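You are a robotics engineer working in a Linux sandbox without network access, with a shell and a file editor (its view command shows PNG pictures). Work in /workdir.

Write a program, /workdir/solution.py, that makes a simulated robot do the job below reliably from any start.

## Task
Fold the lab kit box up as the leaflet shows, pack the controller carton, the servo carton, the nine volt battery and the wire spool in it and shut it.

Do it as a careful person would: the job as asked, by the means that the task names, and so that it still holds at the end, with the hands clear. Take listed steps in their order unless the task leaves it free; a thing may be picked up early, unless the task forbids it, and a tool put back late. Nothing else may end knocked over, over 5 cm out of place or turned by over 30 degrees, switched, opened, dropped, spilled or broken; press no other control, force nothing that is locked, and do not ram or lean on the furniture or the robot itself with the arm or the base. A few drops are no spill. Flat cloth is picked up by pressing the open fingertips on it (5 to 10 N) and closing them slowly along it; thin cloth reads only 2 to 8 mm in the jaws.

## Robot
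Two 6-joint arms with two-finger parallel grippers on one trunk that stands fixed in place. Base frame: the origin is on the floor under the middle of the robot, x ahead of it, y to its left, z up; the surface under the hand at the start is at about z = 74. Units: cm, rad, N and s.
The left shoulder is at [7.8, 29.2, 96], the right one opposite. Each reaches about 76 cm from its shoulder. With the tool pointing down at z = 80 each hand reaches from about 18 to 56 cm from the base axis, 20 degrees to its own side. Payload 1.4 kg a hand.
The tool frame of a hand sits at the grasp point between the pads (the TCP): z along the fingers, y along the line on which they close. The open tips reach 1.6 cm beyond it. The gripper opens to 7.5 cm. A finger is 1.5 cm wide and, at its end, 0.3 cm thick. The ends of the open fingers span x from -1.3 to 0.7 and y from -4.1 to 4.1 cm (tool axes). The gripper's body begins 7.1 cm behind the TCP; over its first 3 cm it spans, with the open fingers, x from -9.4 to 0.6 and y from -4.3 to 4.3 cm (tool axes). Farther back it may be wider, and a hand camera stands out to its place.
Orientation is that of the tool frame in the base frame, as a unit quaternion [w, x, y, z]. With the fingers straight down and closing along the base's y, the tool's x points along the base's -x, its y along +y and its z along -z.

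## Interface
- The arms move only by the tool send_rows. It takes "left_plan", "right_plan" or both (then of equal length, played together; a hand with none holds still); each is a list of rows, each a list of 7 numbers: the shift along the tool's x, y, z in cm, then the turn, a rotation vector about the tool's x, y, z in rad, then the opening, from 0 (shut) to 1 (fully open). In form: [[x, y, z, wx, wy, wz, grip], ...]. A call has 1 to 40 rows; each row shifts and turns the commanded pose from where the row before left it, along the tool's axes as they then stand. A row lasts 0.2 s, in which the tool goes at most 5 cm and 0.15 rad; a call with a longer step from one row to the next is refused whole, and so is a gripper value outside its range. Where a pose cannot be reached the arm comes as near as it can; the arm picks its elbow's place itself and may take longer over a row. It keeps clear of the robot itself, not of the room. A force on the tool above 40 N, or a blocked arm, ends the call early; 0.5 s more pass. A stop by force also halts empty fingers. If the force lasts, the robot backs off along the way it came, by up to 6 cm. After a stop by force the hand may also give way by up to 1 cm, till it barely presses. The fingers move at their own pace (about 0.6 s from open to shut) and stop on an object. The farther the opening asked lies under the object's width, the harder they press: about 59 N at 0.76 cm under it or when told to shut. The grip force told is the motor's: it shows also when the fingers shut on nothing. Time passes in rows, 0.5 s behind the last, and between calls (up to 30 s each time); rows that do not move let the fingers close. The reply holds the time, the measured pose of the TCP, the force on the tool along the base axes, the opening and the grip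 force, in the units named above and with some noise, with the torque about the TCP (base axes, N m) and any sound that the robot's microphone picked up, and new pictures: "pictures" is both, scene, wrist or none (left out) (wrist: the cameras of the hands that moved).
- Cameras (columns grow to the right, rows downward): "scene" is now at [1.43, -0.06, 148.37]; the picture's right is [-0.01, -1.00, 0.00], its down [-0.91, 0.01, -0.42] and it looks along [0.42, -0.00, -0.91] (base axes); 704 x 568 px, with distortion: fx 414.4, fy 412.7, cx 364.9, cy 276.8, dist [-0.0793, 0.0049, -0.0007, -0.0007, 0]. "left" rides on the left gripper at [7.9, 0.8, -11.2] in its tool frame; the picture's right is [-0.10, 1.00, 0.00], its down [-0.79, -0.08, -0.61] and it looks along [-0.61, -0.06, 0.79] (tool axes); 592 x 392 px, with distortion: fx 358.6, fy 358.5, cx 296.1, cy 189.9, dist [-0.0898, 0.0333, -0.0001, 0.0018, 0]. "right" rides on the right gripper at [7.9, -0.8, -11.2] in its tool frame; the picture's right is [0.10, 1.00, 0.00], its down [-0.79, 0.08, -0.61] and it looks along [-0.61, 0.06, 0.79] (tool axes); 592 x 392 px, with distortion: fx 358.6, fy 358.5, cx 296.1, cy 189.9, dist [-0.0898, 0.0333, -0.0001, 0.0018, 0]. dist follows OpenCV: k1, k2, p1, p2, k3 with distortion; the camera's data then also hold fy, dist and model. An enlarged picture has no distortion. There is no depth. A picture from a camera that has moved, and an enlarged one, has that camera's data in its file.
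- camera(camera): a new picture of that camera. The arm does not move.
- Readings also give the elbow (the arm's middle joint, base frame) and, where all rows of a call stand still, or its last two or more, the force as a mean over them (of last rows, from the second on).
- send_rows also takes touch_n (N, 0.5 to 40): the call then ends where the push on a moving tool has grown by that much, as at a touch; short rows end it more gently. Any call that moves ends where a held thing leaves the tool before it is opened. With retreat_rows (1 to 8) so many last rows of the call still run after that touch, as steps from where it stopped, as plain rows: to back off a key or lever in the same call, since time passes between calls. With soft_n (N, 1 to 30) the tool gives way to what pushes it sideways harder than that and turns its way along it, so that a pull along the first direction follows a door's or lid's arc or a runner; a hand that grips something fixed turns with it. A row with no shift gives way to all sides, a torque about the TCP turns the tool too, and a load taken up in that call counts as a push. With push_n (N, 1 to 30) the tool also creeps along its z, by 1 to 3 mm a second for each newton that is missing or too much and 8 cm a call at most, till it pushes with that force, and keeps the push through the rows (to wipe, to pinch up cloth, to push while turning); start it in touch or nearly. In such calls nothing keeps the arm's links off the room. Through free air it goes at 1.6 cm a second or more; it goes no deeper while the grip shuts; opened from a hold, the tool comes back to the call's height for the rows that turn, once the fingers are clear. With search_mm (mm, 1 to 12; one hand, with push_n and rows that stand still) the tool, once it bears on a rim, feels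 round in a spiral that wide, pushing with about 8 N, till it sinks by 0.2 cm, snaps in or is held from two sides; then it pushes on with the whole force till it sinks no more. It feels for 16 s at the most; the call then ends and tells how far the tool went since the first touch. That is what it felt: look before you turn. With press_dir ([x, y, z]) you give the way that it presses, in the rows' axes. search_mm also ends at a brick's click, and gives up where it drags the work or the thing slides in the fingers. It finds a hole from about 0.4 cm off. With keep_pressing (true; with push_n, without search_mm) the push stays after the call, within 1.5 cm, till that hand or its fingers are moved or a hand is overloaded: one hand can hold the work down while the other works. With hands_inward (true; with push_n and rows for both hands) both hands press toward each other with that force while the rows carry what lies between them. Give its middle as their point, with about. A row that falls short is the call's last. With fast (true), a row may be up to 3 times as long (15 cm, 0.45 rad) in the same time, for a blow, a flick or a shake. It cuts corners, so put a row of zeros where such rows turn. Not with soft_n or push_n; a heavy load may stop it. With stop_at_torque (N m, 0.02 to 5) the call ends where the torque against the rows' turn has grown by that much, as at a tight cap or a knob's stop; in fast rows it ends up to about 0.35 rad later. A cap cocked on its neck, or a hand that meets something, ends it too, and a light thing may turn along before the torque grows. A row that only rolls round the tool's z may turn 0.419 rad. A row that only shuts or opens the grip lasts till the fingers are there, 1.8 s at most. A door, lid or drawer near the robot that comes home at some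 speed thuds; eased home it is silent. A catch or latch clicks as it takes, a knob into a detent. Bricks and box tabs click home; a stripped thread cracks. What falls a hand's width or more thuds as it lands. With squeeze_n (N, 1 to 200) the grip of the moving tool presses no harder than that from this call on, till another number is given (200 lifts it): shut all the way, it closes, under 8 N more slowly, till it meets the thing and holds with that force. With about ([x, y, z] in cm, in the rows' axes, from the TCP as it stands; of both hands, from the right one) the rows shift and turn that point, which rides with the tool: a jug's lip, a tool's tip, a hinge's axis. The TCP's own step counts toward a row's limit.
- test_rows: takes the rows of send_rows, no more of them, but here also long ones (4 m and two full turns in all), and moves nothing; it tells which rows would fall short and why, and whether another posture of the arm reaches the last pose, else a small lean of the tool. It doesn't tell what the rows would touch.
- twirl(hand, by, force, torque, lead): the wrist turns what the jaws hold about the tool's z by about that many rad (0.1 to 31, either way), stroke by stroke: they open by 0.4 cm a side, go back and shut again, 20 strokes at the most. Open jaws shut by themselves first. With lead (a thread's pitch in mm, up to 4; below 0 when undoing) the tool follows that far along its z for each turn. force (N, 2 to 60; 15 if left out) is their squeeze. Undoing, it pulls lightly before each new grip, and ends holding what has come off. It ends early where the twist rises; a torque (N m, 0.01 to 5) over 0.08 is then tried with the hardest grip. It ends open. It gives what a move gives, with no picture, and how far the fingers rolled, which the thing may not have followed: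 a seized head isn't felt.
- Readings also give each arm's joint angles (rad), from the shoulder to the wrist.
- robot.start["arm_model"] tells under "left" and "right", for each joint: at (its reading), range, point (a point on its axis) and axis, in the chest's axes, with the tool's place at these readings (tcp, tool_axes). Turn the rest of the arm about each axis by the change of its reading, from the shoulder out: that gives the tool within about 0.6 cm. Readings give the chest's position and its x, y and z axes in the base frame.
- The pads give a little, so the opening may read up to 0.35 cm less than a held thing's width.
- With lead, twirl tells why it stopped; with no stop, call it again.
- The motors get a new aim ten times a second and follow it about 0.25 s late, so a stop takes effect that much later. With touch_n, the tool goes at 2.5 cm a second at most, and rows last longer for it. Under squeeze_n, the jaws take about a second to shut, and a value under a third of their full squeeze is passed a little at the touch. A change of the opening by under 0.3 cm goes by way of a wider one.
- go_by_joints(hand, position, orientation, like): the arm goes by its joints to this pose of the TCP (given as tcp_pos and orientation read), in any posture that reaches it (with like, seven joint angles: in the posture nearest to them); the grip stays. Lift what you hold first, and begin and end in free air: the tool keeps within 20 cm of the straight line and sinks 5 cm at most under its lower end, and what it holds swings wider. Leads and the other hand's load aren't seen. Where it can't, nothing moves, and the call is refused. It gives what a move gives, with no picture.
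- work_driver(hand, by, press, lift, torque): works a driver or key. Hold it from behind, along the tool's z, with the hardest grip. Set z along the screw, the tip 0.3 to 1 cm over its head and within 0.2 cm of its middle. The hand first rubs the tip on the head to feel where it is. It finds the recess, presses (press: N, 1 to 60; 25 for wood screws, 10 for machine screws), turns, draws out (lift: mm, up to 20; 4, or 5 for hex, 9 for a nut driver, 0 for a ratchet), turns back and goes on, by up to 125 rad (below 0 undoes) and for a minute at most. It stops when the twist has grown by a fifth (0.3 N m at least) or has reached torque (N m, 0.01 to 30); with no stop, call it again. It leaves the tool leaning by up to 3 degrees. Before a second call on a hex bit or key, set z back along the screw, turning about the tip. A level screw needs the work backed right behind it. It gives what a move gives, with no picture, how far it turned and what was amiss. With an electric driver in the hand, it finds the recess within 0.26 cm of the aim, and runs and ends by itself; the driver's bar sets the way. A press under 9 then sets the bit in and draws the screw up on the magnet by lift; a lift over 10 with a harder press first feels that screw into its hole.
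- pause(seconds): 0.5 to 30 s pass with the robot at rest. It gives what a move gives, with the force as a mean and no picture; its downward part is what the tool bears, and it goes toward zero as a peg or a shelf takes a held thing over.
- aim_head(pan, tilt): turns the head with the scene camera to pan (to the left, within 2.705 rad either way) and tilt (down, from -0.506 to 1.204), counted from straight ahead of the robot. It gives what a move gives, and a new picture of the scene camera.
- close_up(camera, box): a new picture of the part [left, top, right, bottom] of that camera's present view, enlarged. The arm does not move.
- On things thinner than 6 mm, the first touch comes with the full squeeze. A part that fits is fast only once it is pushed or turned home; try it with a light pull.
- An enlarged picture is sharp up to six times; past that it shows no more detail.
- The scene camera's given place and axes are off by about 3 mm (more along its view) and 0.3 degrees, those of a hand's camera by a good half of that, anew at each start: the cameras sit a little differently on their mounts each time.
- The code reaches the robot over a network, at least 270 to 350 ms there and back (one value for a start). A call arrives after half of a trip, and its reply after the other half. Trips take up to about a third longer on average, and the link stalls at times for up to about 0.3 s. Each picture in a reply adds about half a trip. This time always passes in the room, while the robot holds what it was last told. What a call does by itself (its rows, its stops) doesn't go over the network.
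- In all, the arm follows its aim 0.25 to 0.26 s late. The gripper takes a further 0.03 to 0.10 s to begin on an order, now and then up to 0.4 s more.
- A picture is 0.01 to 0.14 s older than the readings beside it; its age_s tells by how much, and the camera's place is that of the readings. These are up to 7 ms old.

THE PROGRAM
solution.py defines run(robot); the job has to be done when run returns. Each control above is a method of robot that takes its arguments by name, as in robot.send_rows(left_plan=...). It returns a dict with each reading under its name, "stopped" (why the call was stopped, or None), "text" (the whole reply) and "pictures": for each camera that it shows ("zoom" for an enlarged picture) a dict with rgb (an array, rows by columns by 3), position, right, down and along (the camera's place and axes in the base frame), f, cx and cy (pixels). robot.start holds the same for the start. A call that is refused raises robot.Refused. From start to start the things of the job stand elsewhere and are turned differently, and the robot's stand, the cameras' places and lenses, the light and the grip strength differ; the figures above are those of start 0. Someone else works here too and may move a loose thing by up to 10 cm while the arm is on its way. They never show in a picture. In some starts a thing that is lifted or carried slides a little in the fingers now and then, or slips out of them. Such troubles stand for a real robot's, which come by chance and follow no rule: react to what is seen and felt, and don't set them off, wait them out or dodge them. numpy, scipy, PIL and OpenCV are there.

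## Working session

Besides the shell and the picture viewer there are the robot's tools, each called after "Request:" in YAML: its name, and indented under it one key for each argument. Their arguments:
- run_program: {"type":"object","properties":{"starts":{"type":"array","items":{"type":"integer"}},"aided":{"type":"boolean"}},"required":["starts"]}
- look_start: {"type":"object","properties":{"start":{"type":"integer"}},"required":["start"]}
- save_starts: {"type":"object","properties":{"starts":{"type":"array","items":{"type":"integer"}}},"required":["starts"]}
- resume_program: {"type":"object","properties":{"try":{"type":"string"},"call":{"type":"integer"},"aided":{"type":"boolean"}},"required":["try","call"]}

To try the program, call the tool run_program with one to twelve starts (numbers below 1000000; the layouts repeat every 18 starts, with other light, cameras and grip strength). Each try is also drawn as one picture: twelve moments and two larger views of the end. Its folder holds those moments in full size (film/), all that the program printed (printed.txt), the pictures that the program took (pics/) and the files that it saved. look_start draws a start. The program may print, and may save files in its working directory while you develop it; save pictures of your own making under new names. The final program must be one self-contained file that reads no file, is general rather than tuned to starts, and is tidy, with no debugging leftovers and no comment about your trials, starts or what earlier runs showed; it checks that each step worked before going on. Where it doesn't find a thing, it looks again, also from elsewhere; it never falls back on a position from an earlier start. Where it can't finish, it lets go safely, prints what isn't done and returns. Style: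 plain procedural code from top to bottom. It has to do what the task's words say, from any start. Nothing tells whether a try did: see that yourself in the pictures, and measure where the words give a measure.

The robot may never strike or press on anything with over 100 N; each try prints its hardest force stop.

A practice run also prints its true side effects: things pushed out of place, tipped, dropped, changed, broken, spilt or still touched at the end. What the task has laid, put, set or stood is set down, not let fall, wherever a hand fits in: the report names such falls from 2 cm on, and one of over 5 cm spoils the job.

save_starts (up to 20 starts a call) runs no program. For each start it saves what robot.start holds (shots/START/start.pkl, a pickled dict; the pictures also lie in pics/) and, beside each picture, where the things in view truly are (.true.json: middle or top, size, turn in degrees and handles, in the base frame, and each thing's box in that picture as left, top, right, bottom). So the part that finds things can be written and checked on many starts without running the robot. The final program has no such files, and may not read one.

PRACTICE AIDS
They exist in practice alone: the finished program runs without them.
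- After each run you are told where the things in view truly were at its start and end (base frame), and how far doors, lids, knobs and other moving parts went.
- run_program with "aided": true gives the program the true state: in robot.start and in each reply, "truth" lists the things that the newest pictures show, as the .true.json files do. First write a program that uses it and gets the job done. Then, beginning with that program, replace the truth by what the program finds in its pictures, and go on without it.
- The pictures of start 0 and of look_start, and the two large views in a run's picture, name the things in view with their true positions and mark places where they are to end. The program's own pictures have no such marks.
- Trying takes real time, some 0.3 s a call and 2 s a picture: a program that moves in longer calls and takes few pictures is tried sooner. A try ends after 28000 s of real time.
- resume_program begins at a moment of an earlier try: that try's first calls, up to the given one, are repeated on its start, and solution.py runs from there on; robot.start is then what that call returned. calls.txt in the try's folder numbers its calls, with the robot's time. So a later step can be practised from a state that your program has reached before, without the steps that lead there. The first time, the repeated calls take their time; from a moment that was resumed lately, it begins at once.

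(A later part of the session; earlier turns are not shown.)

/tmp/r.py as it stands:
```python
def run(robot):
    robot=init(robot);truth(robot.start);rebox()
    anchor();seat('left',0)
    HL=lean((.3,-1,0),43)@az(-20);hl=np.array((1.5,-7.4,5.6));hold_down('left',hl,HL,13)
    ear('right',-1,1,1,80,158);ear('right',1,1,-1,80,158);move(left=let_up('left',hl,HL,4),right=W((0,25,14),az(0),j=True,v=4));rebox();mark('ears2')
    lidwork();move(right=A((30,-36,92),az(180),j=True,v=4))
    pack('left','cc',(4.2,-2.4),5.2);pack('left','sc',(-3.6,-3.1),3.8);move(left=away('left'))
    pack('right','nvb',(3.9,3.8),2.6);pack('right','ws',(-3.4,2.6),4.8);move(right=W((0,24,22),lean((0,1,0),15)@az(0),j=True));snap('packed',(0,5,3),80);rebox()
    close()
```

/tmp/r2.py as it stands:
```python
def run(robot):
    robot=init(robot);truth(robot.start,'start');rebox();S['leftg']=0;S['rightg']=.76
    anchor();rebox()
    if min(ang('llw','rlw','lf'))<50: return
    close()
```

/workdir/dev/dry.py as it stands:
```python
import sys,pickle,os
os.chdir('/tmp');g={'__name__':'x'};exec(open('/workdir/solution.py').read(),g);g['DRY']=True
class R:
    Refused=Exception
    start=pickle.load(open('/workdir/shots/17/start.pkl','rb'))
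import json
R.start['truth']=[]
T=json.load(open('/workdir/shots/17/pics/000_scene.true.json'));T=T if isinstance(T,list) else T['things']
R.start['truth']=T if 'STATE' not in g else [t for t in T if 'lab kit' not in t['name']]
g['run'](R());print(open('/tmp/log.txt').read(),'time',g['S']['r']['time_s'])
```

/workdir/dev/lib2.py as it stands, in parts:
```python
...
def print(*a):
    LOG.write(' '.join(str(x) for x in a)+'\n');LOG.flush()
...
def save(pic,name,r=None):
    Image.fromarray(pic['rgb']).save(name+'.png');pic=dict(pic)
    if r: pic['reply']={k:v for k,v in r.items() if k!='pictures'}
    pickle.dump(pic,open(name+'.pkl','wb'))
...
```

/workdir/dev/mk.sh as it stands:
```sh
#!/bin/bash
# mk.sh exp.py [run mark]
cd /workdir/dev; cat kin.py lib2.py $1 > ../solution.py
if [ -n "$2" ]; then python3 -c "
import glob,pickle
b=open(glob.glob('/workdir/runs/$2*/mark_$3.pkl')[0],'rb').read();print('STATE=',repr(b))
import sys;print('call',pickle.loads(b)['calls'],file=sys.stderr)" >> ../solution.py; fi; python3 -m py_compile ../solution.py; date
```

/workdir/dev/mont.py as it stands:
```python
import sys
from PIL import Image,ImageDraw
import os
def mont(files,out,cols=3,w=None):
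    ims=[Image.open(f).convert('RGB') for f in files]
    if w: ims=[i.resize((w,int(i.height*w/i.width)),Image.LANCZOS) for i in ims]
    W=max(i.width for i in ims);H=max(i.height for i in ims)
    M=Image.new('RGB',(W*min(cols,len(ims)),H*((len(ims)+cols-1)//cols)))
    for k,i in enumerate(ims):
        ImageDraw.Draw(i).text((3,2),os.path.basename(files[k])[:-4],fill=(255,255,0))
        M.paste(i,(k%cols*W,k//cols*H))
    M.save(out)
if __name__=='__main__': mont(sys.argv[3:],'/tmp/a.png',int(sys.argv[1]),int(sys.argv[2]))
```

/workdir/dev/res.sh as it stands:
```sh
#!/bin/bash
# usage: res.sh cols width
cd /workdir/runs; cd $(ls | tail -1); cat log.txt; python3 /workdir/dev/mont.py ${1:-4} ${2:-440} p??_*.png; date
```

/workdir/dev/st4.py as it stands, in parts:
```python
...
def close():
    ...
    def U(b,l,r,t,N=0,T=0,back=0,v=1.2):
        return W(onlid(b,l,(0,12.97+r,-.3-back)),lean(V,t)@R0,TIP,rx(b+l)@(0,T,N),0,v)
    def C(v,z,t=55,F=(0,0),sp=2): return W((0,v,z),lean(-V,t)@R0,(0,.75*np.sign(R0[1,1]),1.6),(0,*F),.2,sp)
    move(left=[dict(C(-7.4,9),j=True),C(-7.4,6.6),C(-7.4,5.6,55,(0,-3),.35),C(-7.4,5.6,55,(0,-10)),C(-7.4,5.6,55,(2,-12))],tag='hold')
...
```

View /tmp/a.png

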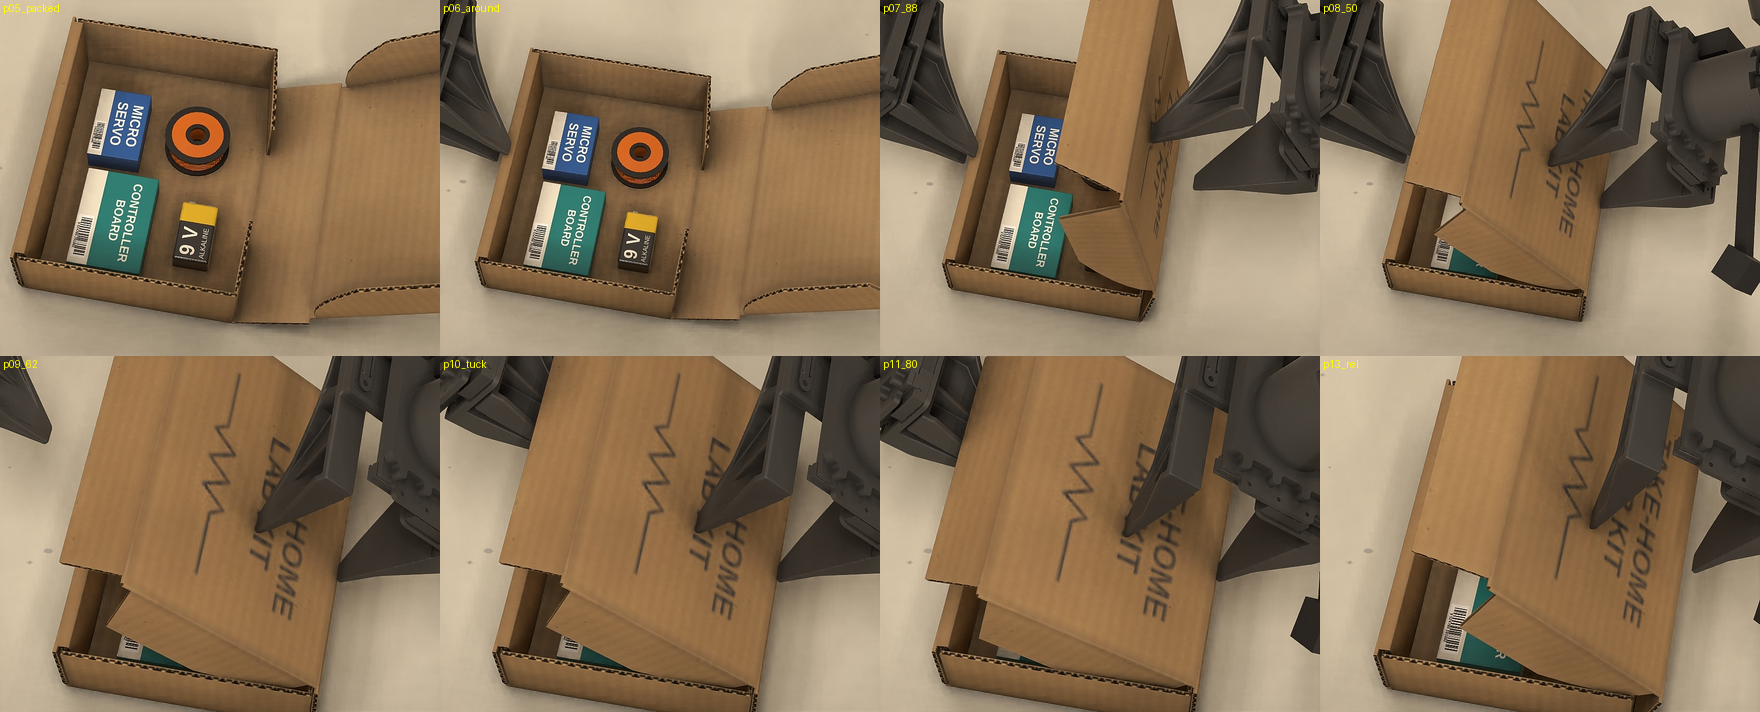

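```bash
cd /workdir/dev; sed -i 's/return W(onlid(b,l,(0,12.97+r,-.3-back))/return W(onlid(b,l,(1.5,12.97+r,-.3-back))/; s/sp=2): return W((0,v,z),lean(-V,t)@R0,(0,.75/sp=2): return W((-1.5,v,z),lean(-V,t)@R0,(0,.75/' st4.py; cat st4.py /tmp/r2.py > e26.py; ./mk.sh e26.py 059 lid; python3 dry.py | awk '!s[$1 $2 $3 $4]++' | head -20
```

```text
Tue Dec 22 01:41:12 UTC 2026
NEAR horn 5.7 (3)
NEAR 77 5.8 (1)
NEAR out 6.4 (0)
MARK shut 190
 time 47.70000000000001call 190
```

Request:
resume_program:
  try: "059_start17"
  call: 210
  aided: true

```text
start 17: the program crashed; ended at 719 s after 2 calls; force stops 0; side effects: wire spool was let fall 4 cm into its place; picture: runs/060_start17/film.png
truly, at the start (base frame, cm): lab kit box middle [42.3, 5.2, 74.1], turned -85.0 degrees; controller carton middle [34.1, 37.4, 75.0], turned 147.0 degrees; lab kit box inside top [42.5, 5.3, 74.3], turned -85.0 degrees; servo carton middle [45.9, 29.2, 75.0], turned 92.0 degrees; nine volt battery middle [34.3, -15.4, 74.8], turned 24.0 degrees; wire spool middle [43.7, -24.8, 75.0], turned -83.0 degrees; lab kit box right front ear middle [33.2, -7.9, 74.1], turned to -0.0 degrees (shut 90.0, open 0.0); lab kit box right side middle [43.4, -7.0, 74.1], turned to 0.0 degrees (shut 90.0, open 0.0); lab kit box front wall middle [32.0, 4.3, 74.1], turned to -0.0 degrees (shut 90.0, open 0.0); lab kit box wall top middle [29.0, 4.0, 74.1], turned to -0.0 degrees (shut 90.0, open 0.0); lab kit box inner wall middle [26.1, 3.8, 74.1], turned to -0.0 degrees (shut 90.0, open 0.0); lab kit box right back ear middle [53.6, -6.1, 74.1], turned to 0.0 degrees (shut 90.0, open 0.0); lab kit box left front ear middle [31.0, 16.6, 74.1], turned to -0.0 degrees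 (shut 90.0, open 0.0); lab kit box back wall middle [52.6, 6.2, 74.1], turned to -0.0 degrees (shut 90.0, open 0.0); lab kit box left side middle [41.2, 17.5, 74.1], turned to 0.0 degrees (shut 90.0, open 0.0); lab kit box right lid wing middle [63.7, -4.1, 74.1], turned to 0.0 degrees (shut 90.0, open 0.0)
truly, at the end (base frame, cm): lab kit box middle [38.4, 4.3, 74.1], turned 174.0 degrees; controller carton middle [34.8, 6.7, 75.3], turned 174.0 degrees; lab kit box inside top [38.4, 4.2, 74.3], turned 174.0 degrees; servo carton middle [42.5, 6.6, 75.3], turned 174.0 degrees; nine volt battery middle [34.6, 0.8, 75.1], turned -6.0 degrees; wire spool middle [38.5, -42.0, 75.0], turned -177.0 degrees; lab kit box right front ear middle [32.5, 12.3, 76.9], turned to 89.6 degrees (shut 90.0, open 0.0); lab kit box lid flap middle [35.9, -19.8, 84.8], turned to 69.7 degrees (shut 90.0, open 0.0); lab kit box wall top middle [39.2, 11.7, 79.5], turned to 80.9 degrees (shut 90.0, open 0.0); lab kit box front wall middle [39.2, 12.0, 76.8], turned to 89.5 degrees (shut 90.0, open 0.0); lab kit box inner wall middle [39.2, 11.3, 76.9], turned to 98.2 degrees (shut 90.0, open 0.0); lab kit box right side middle [28.8, 5.3, 76.8], turned to 88.9 degrees (shut 90.0, open 0.0); lab kit box left lid wing middle [47.6, -15.8, 78.9], turned to 1.1 degrees (shut 90.0, open 0.0); lab kit box lid middle [36.5, -14.4, 78.7], turned to 28.4 degrees (shut 90.0, open 0.0); lab kit box right lid wing middle [25.3, -13.5, 78.9], turned to 0.9 degrees (shut 90.0, open 0.0); box leaflet middle [66.2, 51.4, 87.3], turned -69.0 degrees
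truly, parts that move: lab kit box right front ear turns from 90 (shut) to 0 (open) degrees: -0 at the start, -0 to 89.6 on the way, 89.6 at the end; lab kit box right side turns from 90 (shut) to 0 (open) degrees: 0 at the start, 0 to 90.5 on the way, 88.9 at the end; lab kit box front wall turns from 90 (shut) to 0 (open) degrees: -0 at the start, -0 to 90.5 on the way, 89.5 at the end; lab kit box wall top turns from 90 (shut) to 0 (open) degrees: -0 at the start, -0 to 89.2 on the way, 80.9 at the end; lab kit box inner wall turns from 90 (shut) to 0 (open) degrees: -0 at the start, -0 to 102.2 on the way, 98.2 at the end; lab kit box right back ear turns from 90 (shut) to 0 (open) degrees: 0 at the start, 0 to 157.2 on the way, 82.4 at the end; lab kit box left front ear turns from 90 (shut) to 0 (open) degrees: -0 at the start, -0 to -0 on the way, -0 at the end; lab kit box back wall turns from 90 (shut) to 0 (open) degrees: -0 at the start, -0.9 to 5.5 on the way, 5.5 at the end
Traceback (most recent call last):
  File "solution.py", line 331, in run
    anchor();rebox()
    ~~~~~~^^
  File "solution.py", line 198, in anchor
    p,R=raw(S['r'],h);p=p+(0,0,1);r=S['robot'].go_by_joints(hand=h,position=p.tolist(),orientation=Rot.from_matrix(R).as_quat(scalar_first=True).tolist(),like=S['r'][h+'_joint angles'])
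                                    ~~~~~~~~~~~~~~~~~~~~~~~^^^^^^^^^^^^^^^^^^^^^^^^^^^^^^^^^^^^^^^^^^^^^^^^^^^^^^^^^^^^^^^^^^^^^^^^^^^^^^^^^^^^^^^^^^^^^^^^^^^^^^^^^^^^^^^^^^^^^^^^^^^^^^
  File "solution.py", line 60, in f
    S['calls']+=1;return getattr(s.r,k)(**kw)
                         ~~~~~~~~~~~~~~^^^^^^
Refused: it found no way there; nothing moved
```

```bash
cd /workdir/dev; cat st4.py /tmp/r.py > e26.py; ./mk.sh e26.py 040 front; python3 dry.py | awk '!s[$1 $2 $3 $4]++' | head -20
```

```text
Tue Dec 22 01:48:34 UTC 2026
NEAR rbe 6.1 (5)
NEAR rbe rel 6.4 (0)
MARK ears2 140
MARK pre 140
MARK wings 140
MARK lid 140
NEAR horn 5.7 (3)
NEAR 77 5.7 (1)
NEAR out 6.4 (0)
MARK shut 140
 time 293.3call 140
```

Request:
resume_program:
  try: "040_start17"
  call: 140
  aided: true

```text
start 17: the program ran to its end; ended at 791 s after 89 calls; force stops 0; side effects: none; picture: runs/061_start17/film.png
truly, at the start (base frame, cm): lab kit box middle [42.3, 5.2, 74.1], turned -85.0 degrees; controller carton middle [34.1, 37.4, 75.0], turned 147.0 degrees; lab kit box inside top [42.5, 5.3, 74.3], turned -85.0 degrees; servo carton middle [45.9, 29.2, 75.0], turned 92.0 degrees; nine volt battery middle [34.3, -15.4, 74.8], turned 24.0 degrees; wire spool middle [43.7, -24.8, 75.0], turned -83.0 degrees; lab kit box right front ear middle [33.2, -7.9, 74.1], turned to -0.0 degrees (shut 90.0, open 0.0); lab kit box right side middle [43.4, -7.0, 74.1], turned to 0.0 degrees (shut 90.0, open 0.0); lab kit box front wall middle [32.0, 4.3, 74.1], turned to -0.0 degrees (shut 90.0, open 0.0); lab kit box wall top middle [29.0, 4.0, 74.1], turned to -0.0 degrees (shut 90.0, open 0.0); lab kit box inner wall middle [26.1, 3.8, 74.1], turned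 to -0.0 degrees (shut 90.0, open 0.0); lab kit box right back ear middle [53.6, -6.1, 74.1], turned to 0.0 degrees (shut 90.0, open 0.0); lab kit box left front ear middle [31.0, 16.6, 74.1], turned to -0.0 degrees (shut 90.0, open 0.0); lab kit box back wall middle [52.6, 6.2, 74.1], turned to -0.0 degrees (shut 90.0, open 0.0); lab kit box left side middle [41.2, 17.5, 74.1], turned to 0.0 degrees (shut 90.0, open 0.0); lab kit box right lid wing middle [63.7, -4.1, 74.1], turned to 0.0 degrees (shut 90.0, open 0.0)
truly, at the end (base frame, cm): lab kit box middle [39.1, 4.2, 74.1], turned 174.0 degrees; controller carton middle [35.1, 6.8, 75.3], turned 173.0 degrees; servo carton middle [42.7, 6.8, 75.3], turned 174.0 degrees; lab kit box right front ear middle [33.3, 12.3, 76.8], turned to 89.6 degrees (shut 90.0, open 0.0); lab kit box wall top middle [40.0, 11.5, 79.5], turned to 86.7 degrees (shut 90.0, open 0.0); lab kit box front wall middle [40.0, 11.9, 76.8], turned to 89.5 degrees (shut 90.0, open 0.0); lab kit box inner wall middle [39.9, 11.2, 76.9], turned to 92.5 degrees (shut 90.0, open 0.0); lab kit box lid flap middle [39.9, 10.7, 77.1], turned to 87.2 degrees (shut 90.0, open 0.0); lab kit box right side middle [29.5, 5.3, 76.8], turned to 89.7 degrees (shut 90.0, open 0.0); lab kit box right lid wing middle [29.9, 4.9, 77.4], turned to 88.0 degrees (shut 90.0, open 0.0); lab kit box lid middle [39.1, 3.6, 79.4], turned to 92.6 degrees (shut 90.0, open 0.0); lab kit box back wall middle [38.3, -3.5, 76.8], turned to 87.9 degrees (shut 90.0, open 0.0); lab kit box right back ear middle [31.6, -2.3, 76.8], turned to 89.5 degrees (shut 90.0, open 0.0); lab kit box left back ear middle [45.0, -3.7, 76.8], turned to 91.5 degrees (shut 90.0, open 0.0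); box leaflet middle [66.2, 51.4, 87.3], turned -69.0 degrees; lab kit box left lid wing middle [48.2, 2.8, 77.4], turned to 90.0 degrees (shut 90.0, open 0.0)
truly, parts that move: lab kit box right front ear turns from 90 (shut) to 0 (open) degrees: -0 at the start, -0 to 90.8 on the way, 89.6 at the end; lab kit box right side turns from 90 (shut) to 0 (open) degrees: 0 at the start, 0 to 91.5 on the way, 89.7 at the end; lab kit box front wall turns from 90 (shut) to 0 (open) degrees: -0 at the start, -0 to 90.5 on the way, 89.5 at the end; lab kit box wall top turns from 90 (shut) to 0 (open) degrees: -0 at the start, -0 to 89.3 on the way, 86.7 at the end; lab kit box inner wall turns from 90 (shut) to 0 (open) degrees: -0 at the start, -0 to 102.2 on the way, 92.5 at the end; lab kit box right back ear turns from 90 (shut) to 0 (open) degrees: 0 at the start, 0 to 120.6 on the way, 89.5 at the end; lab kit box left front ear turns from 90 (shut) to 0 (open) degrees: -0 at the start, -0 to -0 on the way, -0 at the end; lab kit box back wall turns from 90 (shut) to 0 (open) degrees: -0 at the start, -0.5 to 90.5 on the way, 87.9 at the end
```

```bash
cd /workdir/dev; ./res.sh 4 440 | tail -32 | cut -c1-200; cd ../runs; cd $(ls | tail -1); python3 /workdir/dev/mont.py 4 440 $(ls p??_*.png | tail -8)
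```

```text
lf rel r (0.7,20.7,18.1) e(0.2,0.1,0.0) F(3,4,-2) g3.0 |  lf 71.5
  [4 flap] t=648  
drag l (-0.1,-7.4,3.3) e(-0.1,-0.1,-0.2) F(1,-1,11) g0.9 | (39.1,4.1,74.1) 174  bw 22.0
MARK lid 190
grip cc l (8.6,-32.6,-0.0) e(0.1,0.0,-0.3) F(1,-0,1) g5.0 |  
put l (4.3,-2.1,0.6) e(0.1,0.3,0.0) F(-1,-0,1) g5.0 |  
grip sc l (-4.2,-25.6,-0.1) e(-0.1,0.1,-0.4) F(0,0,1) g3.7 | (39.1,4.2,74.1) 174  
put l (-3.5,-2.7,0.7) e(0.1,0.4,0.1) F(-0,0,1) g3.7 |  
grip nvb r (6.3,48.4,-0.0) e(0.2,0.2,-0.3) F(-1,-1,2) g2.6 |  
put r (4.2,3.7,0.5) e(0.3,-0.1,-0.1) F(-1,0,2) g2.6 |  
grip ws r (-3.9,47.3,0.0) e(0.2,0.3,-0.3) F(-1,0,2) g4.7 | (39.1,4.3,74.1) 174  
put r (-3.3,2.4,0.6) e(0.1,-0.2,0.0) F(-0,1,1) g4.7 |  
  [5 packed] t=734  lbe 81.9
hold l (-1.5,-7.7,4.9) e(0.0,-0.3,-0.7) F(-1,-3,14) g1.6 | (39.1,4.2,74.1) 174  wt 86.6
around r (1.5,24.3,7.8) e(-0.0,0.1,-0.2) F(-4,3,-2) g0.0 |  rfe 90.8
88 r (1.5,6.0,16.5) e(0.0,-0.2,0.1) F(3,3,1) g0.0 |  l 24.1 bw 79.4
61 r (1.6,-0.6,9.9) e(0.1,-0.1,-0.4) F(2,3,3) g0.0 |  l 62.0 bw 90.5
  [6 61] t=753  
horn l (-1.5,-6.8,5.5) e(-0.0,-0.3,0.6) F(4,-5,3) g1.5 |  lf 94.5 rfe 89.6
  [7 horn] t=758  
77 l (-1.7,-6.5,5.0) e(-0.2,0.0,-0.1) F(-1,-1,1) g1.5 r (1.6,-1.1,7.1) e(0.1,0.4,-0.8) F(2,3,3) g0.0 |  l 82.2 lf 99.5 bw 88.7 rbe 89.5
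  [8 77] t=762  
out l (11.9,-30.5,16.2) e(-0.4,0.1,0.2) F(-4,-1,0) g0.0 |  l 83.8 lf 93.5
  [9 out] t=766  
90 r (1.7,-1.2,5.1) e(0.2,1.2,-0.6) F(3,5,9) g0.0 |  l 92.2 lf 88.1 rlw 88.1 bw 90.5
  [10 90] t=770  
15N r (1.7,-1.0,5.0) e(0.2,1.3,-0.8) F(2,3,17) g0.0 |  
rel r (1.5,0.6,14.5) e(-0.0,-0.0,-0.2) F(-0,0,-2) g0.0 |  bw 87.9
  [11 rel] t=780  
  [12 shut] t=791  
MARK shut 229
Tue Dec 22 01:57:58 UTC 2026
```

View /tmp/a.png

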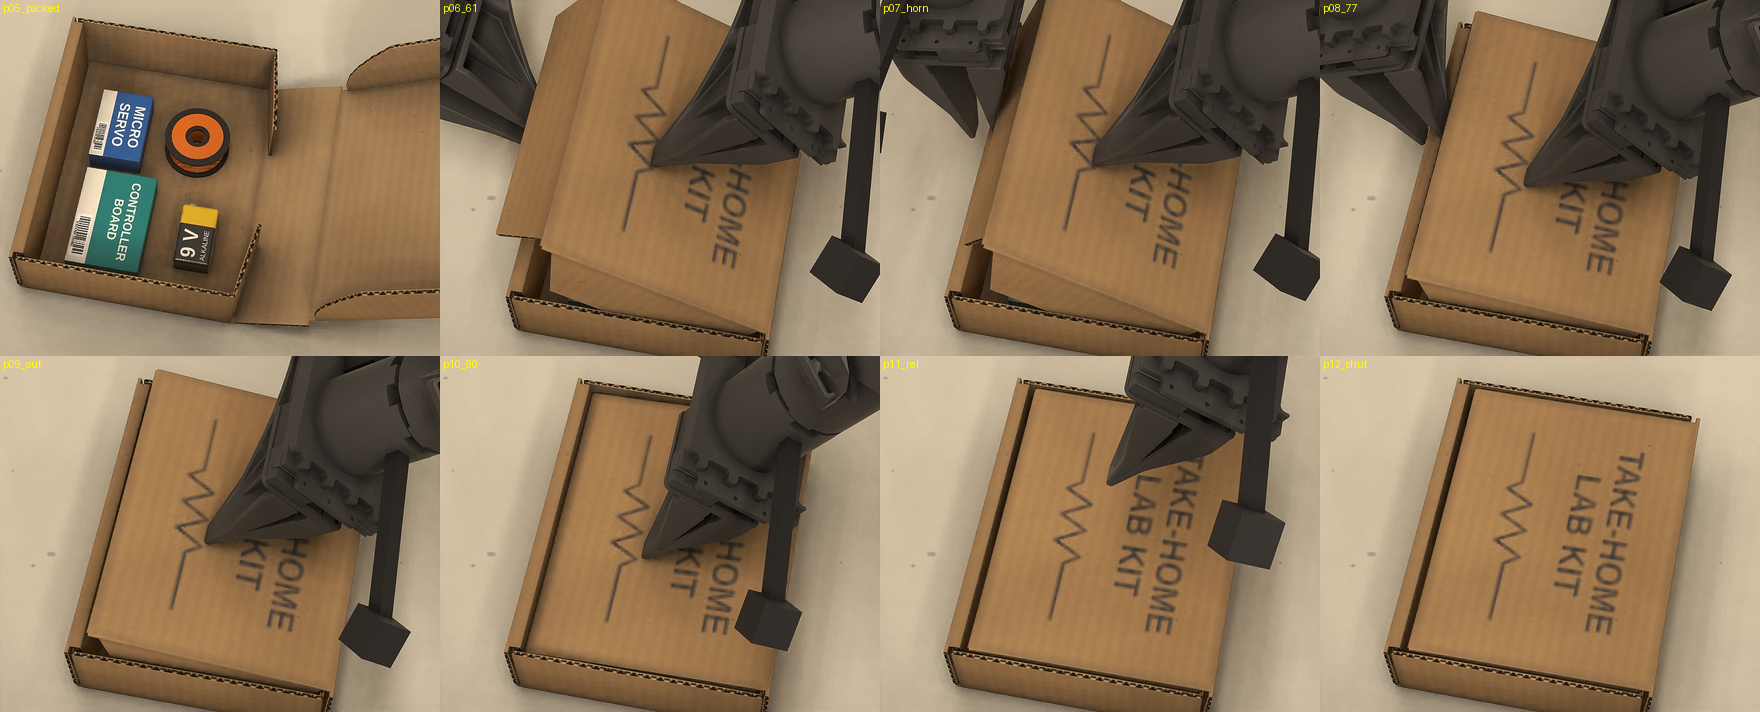

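```bash
cd /workdir; python3 - <<'E'
import pickle,json,numpy as np
from PIL import Image,ImageDraw
M=Image.new('RGB',(6*352,3*284))
for n in range(18):
    s=pickle.load(open('shots/%d/start.pkl'%n,'rb'));p=s['pictures']['scene']
    im=Image.fromarray(p['rgb']).resize((352,284),Image.LANCZOS);ImageDraw.Draw(im).text((3,3),str(n),fill=(255,255,0));M.paste(im,(n%6*352,n//6*284))
    T=json.load(open('shots/%d/pics/000_scene.true.json'%n));T=T if isinstance(T,list) else T['things']
    print(n,np.round(p['position'],1),'pan',[round(v,2) for v in s['head pan, tilt']],' '.join('%s(%.0f,%.0f,%.0f)'%(t['name'].split()[-2][:4]+t['name'].split()[-1][:1],*t['centre'][:2],t['yaw']) for t in T if 'centre' in t and not t['name'].startswith('lab kit box ')), [round(t['centre'][2],2) for t in T if t['name']=='lab kit box'])
M.save('/tmp/a.png')
print([k for k in s if k!='pictures'], p.keys()); print([t for t in T if 'leaf' in t['name']])
E
```

```text
0 [ 1.400e+00 -1.000e-01  1.484e+02] pan [-0.01, 1.14] kitb(35,5,-63) contc(48,33,7) servc(27,33,98) voltb(24,-19,8) wires(43,-33,70) [74.1]
1 [  1.8   0.3 148.7] pan [0.05, 1.09] kitb(44,-3,-90) contc(47,19,73) servc(29,23,162) voltb(37,-27,-122) wires(54,-24,45) [74.1]
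2 [  1.6   0.4 148.5] pan [0.07, 1.12] kitb(40,1,-56) contc(34,37,170) servc(30,27,51) voltb(25,-34,154) wires(33,-26,-180) [74.1]
3 [  1.7  -0.5 148.6] pan [-0.08, 1.1] kitb(49,-4,-151) contc(38,34,49) servc(25,7,138) voltb(32,-21,-46) wires(29,-37,-41) [74.1]
4 [  1.7   0.9 148.6] pan [0.14, 1.1] kitb(47,5,-172) contc(29,24,-66) servc(37,29,87) voltb(33,-24,-99) wires(24,-21,-148) [74.1]
5 [  1.8  -1.4 148.8] pan [-0.21, 1.07] kitb(44,-10,-140) contc(53,17,62) servc(34,12,-9) voltb(30,-33,-35) wires(39,-36,-167) [74.1]
6 [  1.8  -0.5 148.8] pan [-0.08, 1.08] kitb(35,-6,-93) contc(56,15,65) servc(38,20,109) voltb(36,-31,119) wires(44,-29,-168) [74.1]
7 [  1.    2.3 148.4] pan [0.39, 1.14] kitb(35,4,-107) contc(34,39,41) servc(46,23,-2) voltb(40,-21,-133) wires(24,-18,99) [74.1]
8 [  1.1  -0.8 148.2] pan [-0.13, 1.18] kitb(36,4,-62) contc(44,29,39) servc(21,26,-111) voltb(45,-24,74) wires(28,-31,-121) [74.1]
9 [  1.4  -1.2 148.4] pan [-0.2, 1.13] kitb(32,-1,-103) contc(43,24,143) servc(27,22,31) voltb(41,-41,-1) wires(43,-27,-128) [74.1]
10 [  1.9   0.4 148.8] pan [0.06, 1.07] kitb(40,-2,-92) contc(48,36,-101) servc(53,20,-23) voltb(34,-26,-46) wires(50,-26,127) [74.1]
11 [  2.7   0.9 149.7] pan [0.13, 0.94] kitb(32,10,-77) contc(30,34,-11) servc(39,47,-99) voltb(54,-24,-152) wires(51,-11,-136) [74.1]
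12 [  0.8   1.  147.9] pan [0.18, 1.22] kitb(37,-3,-100) contc(26,30,-31) servc(19,19,168) voltb(28,-22,94) wires(18,-21,73) [74.1]
13 [  1.6  -0.  148.5] pan [-0.0, 1.11] kitb(39,5,-133) contc(46,30,-180) servc(37,33,-162) voltb(41,-24,-106) wires(30,-20,171) [74.1]
14 [  1.7   0.6 148.6] pan [0.1, 1.1] kitb(39,-4,-79) contc(32,35,-151) servc(42,20,-138) voltb(29,-28,153) wires(21,-23,137) [74.1]
15 [  1.2   0.6 148.2] pan [0.1, 1.16] kitb(40,4,-166) contc(38,43,-162) servc(33,29,-101) voltb(21,-7,169) wires(25,-24,53) [74.1]
16 [  2.4   0.6 149.4] pan [0.09, 0.98] kitb(39,-4,-69) contc(34,14,-178) servc(28,24,-111) voltb(42,-42,132) wires(27,-29,-98) [74.1]
17 [  1.4   0.5 148.4] pan [0.08, 1.14] kitb(42,5,-85) contc(34,37,147) servc(46,29,92) voltb(34,-15,24) wires(44,-25,-83) [74.1]
['stopped', 'text', 'time_s', 'left_tcp_pos', 'left_orientation', 'left_wrist_force', 'left_ft_torque', 'left_finger_gap', 'left_grip_force', 'left_joint angles', 'left_elbow', 'right_tcp_pos', 'right_orientation', 'right_wrist_force', 'right_ft_torque', 'right_finger_gap', 'right_grip_force', 'right_joint angles', 'right_elbow', 'chest position', 'chest axes', 'head pan, tilt', 'arm_model'] dict_keys(['position', 'right', 'down', 'along', 'f', 'cx', 'cy', 'fy', 'dist', 'model', 'age_s', 'rgb'])
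[]
```

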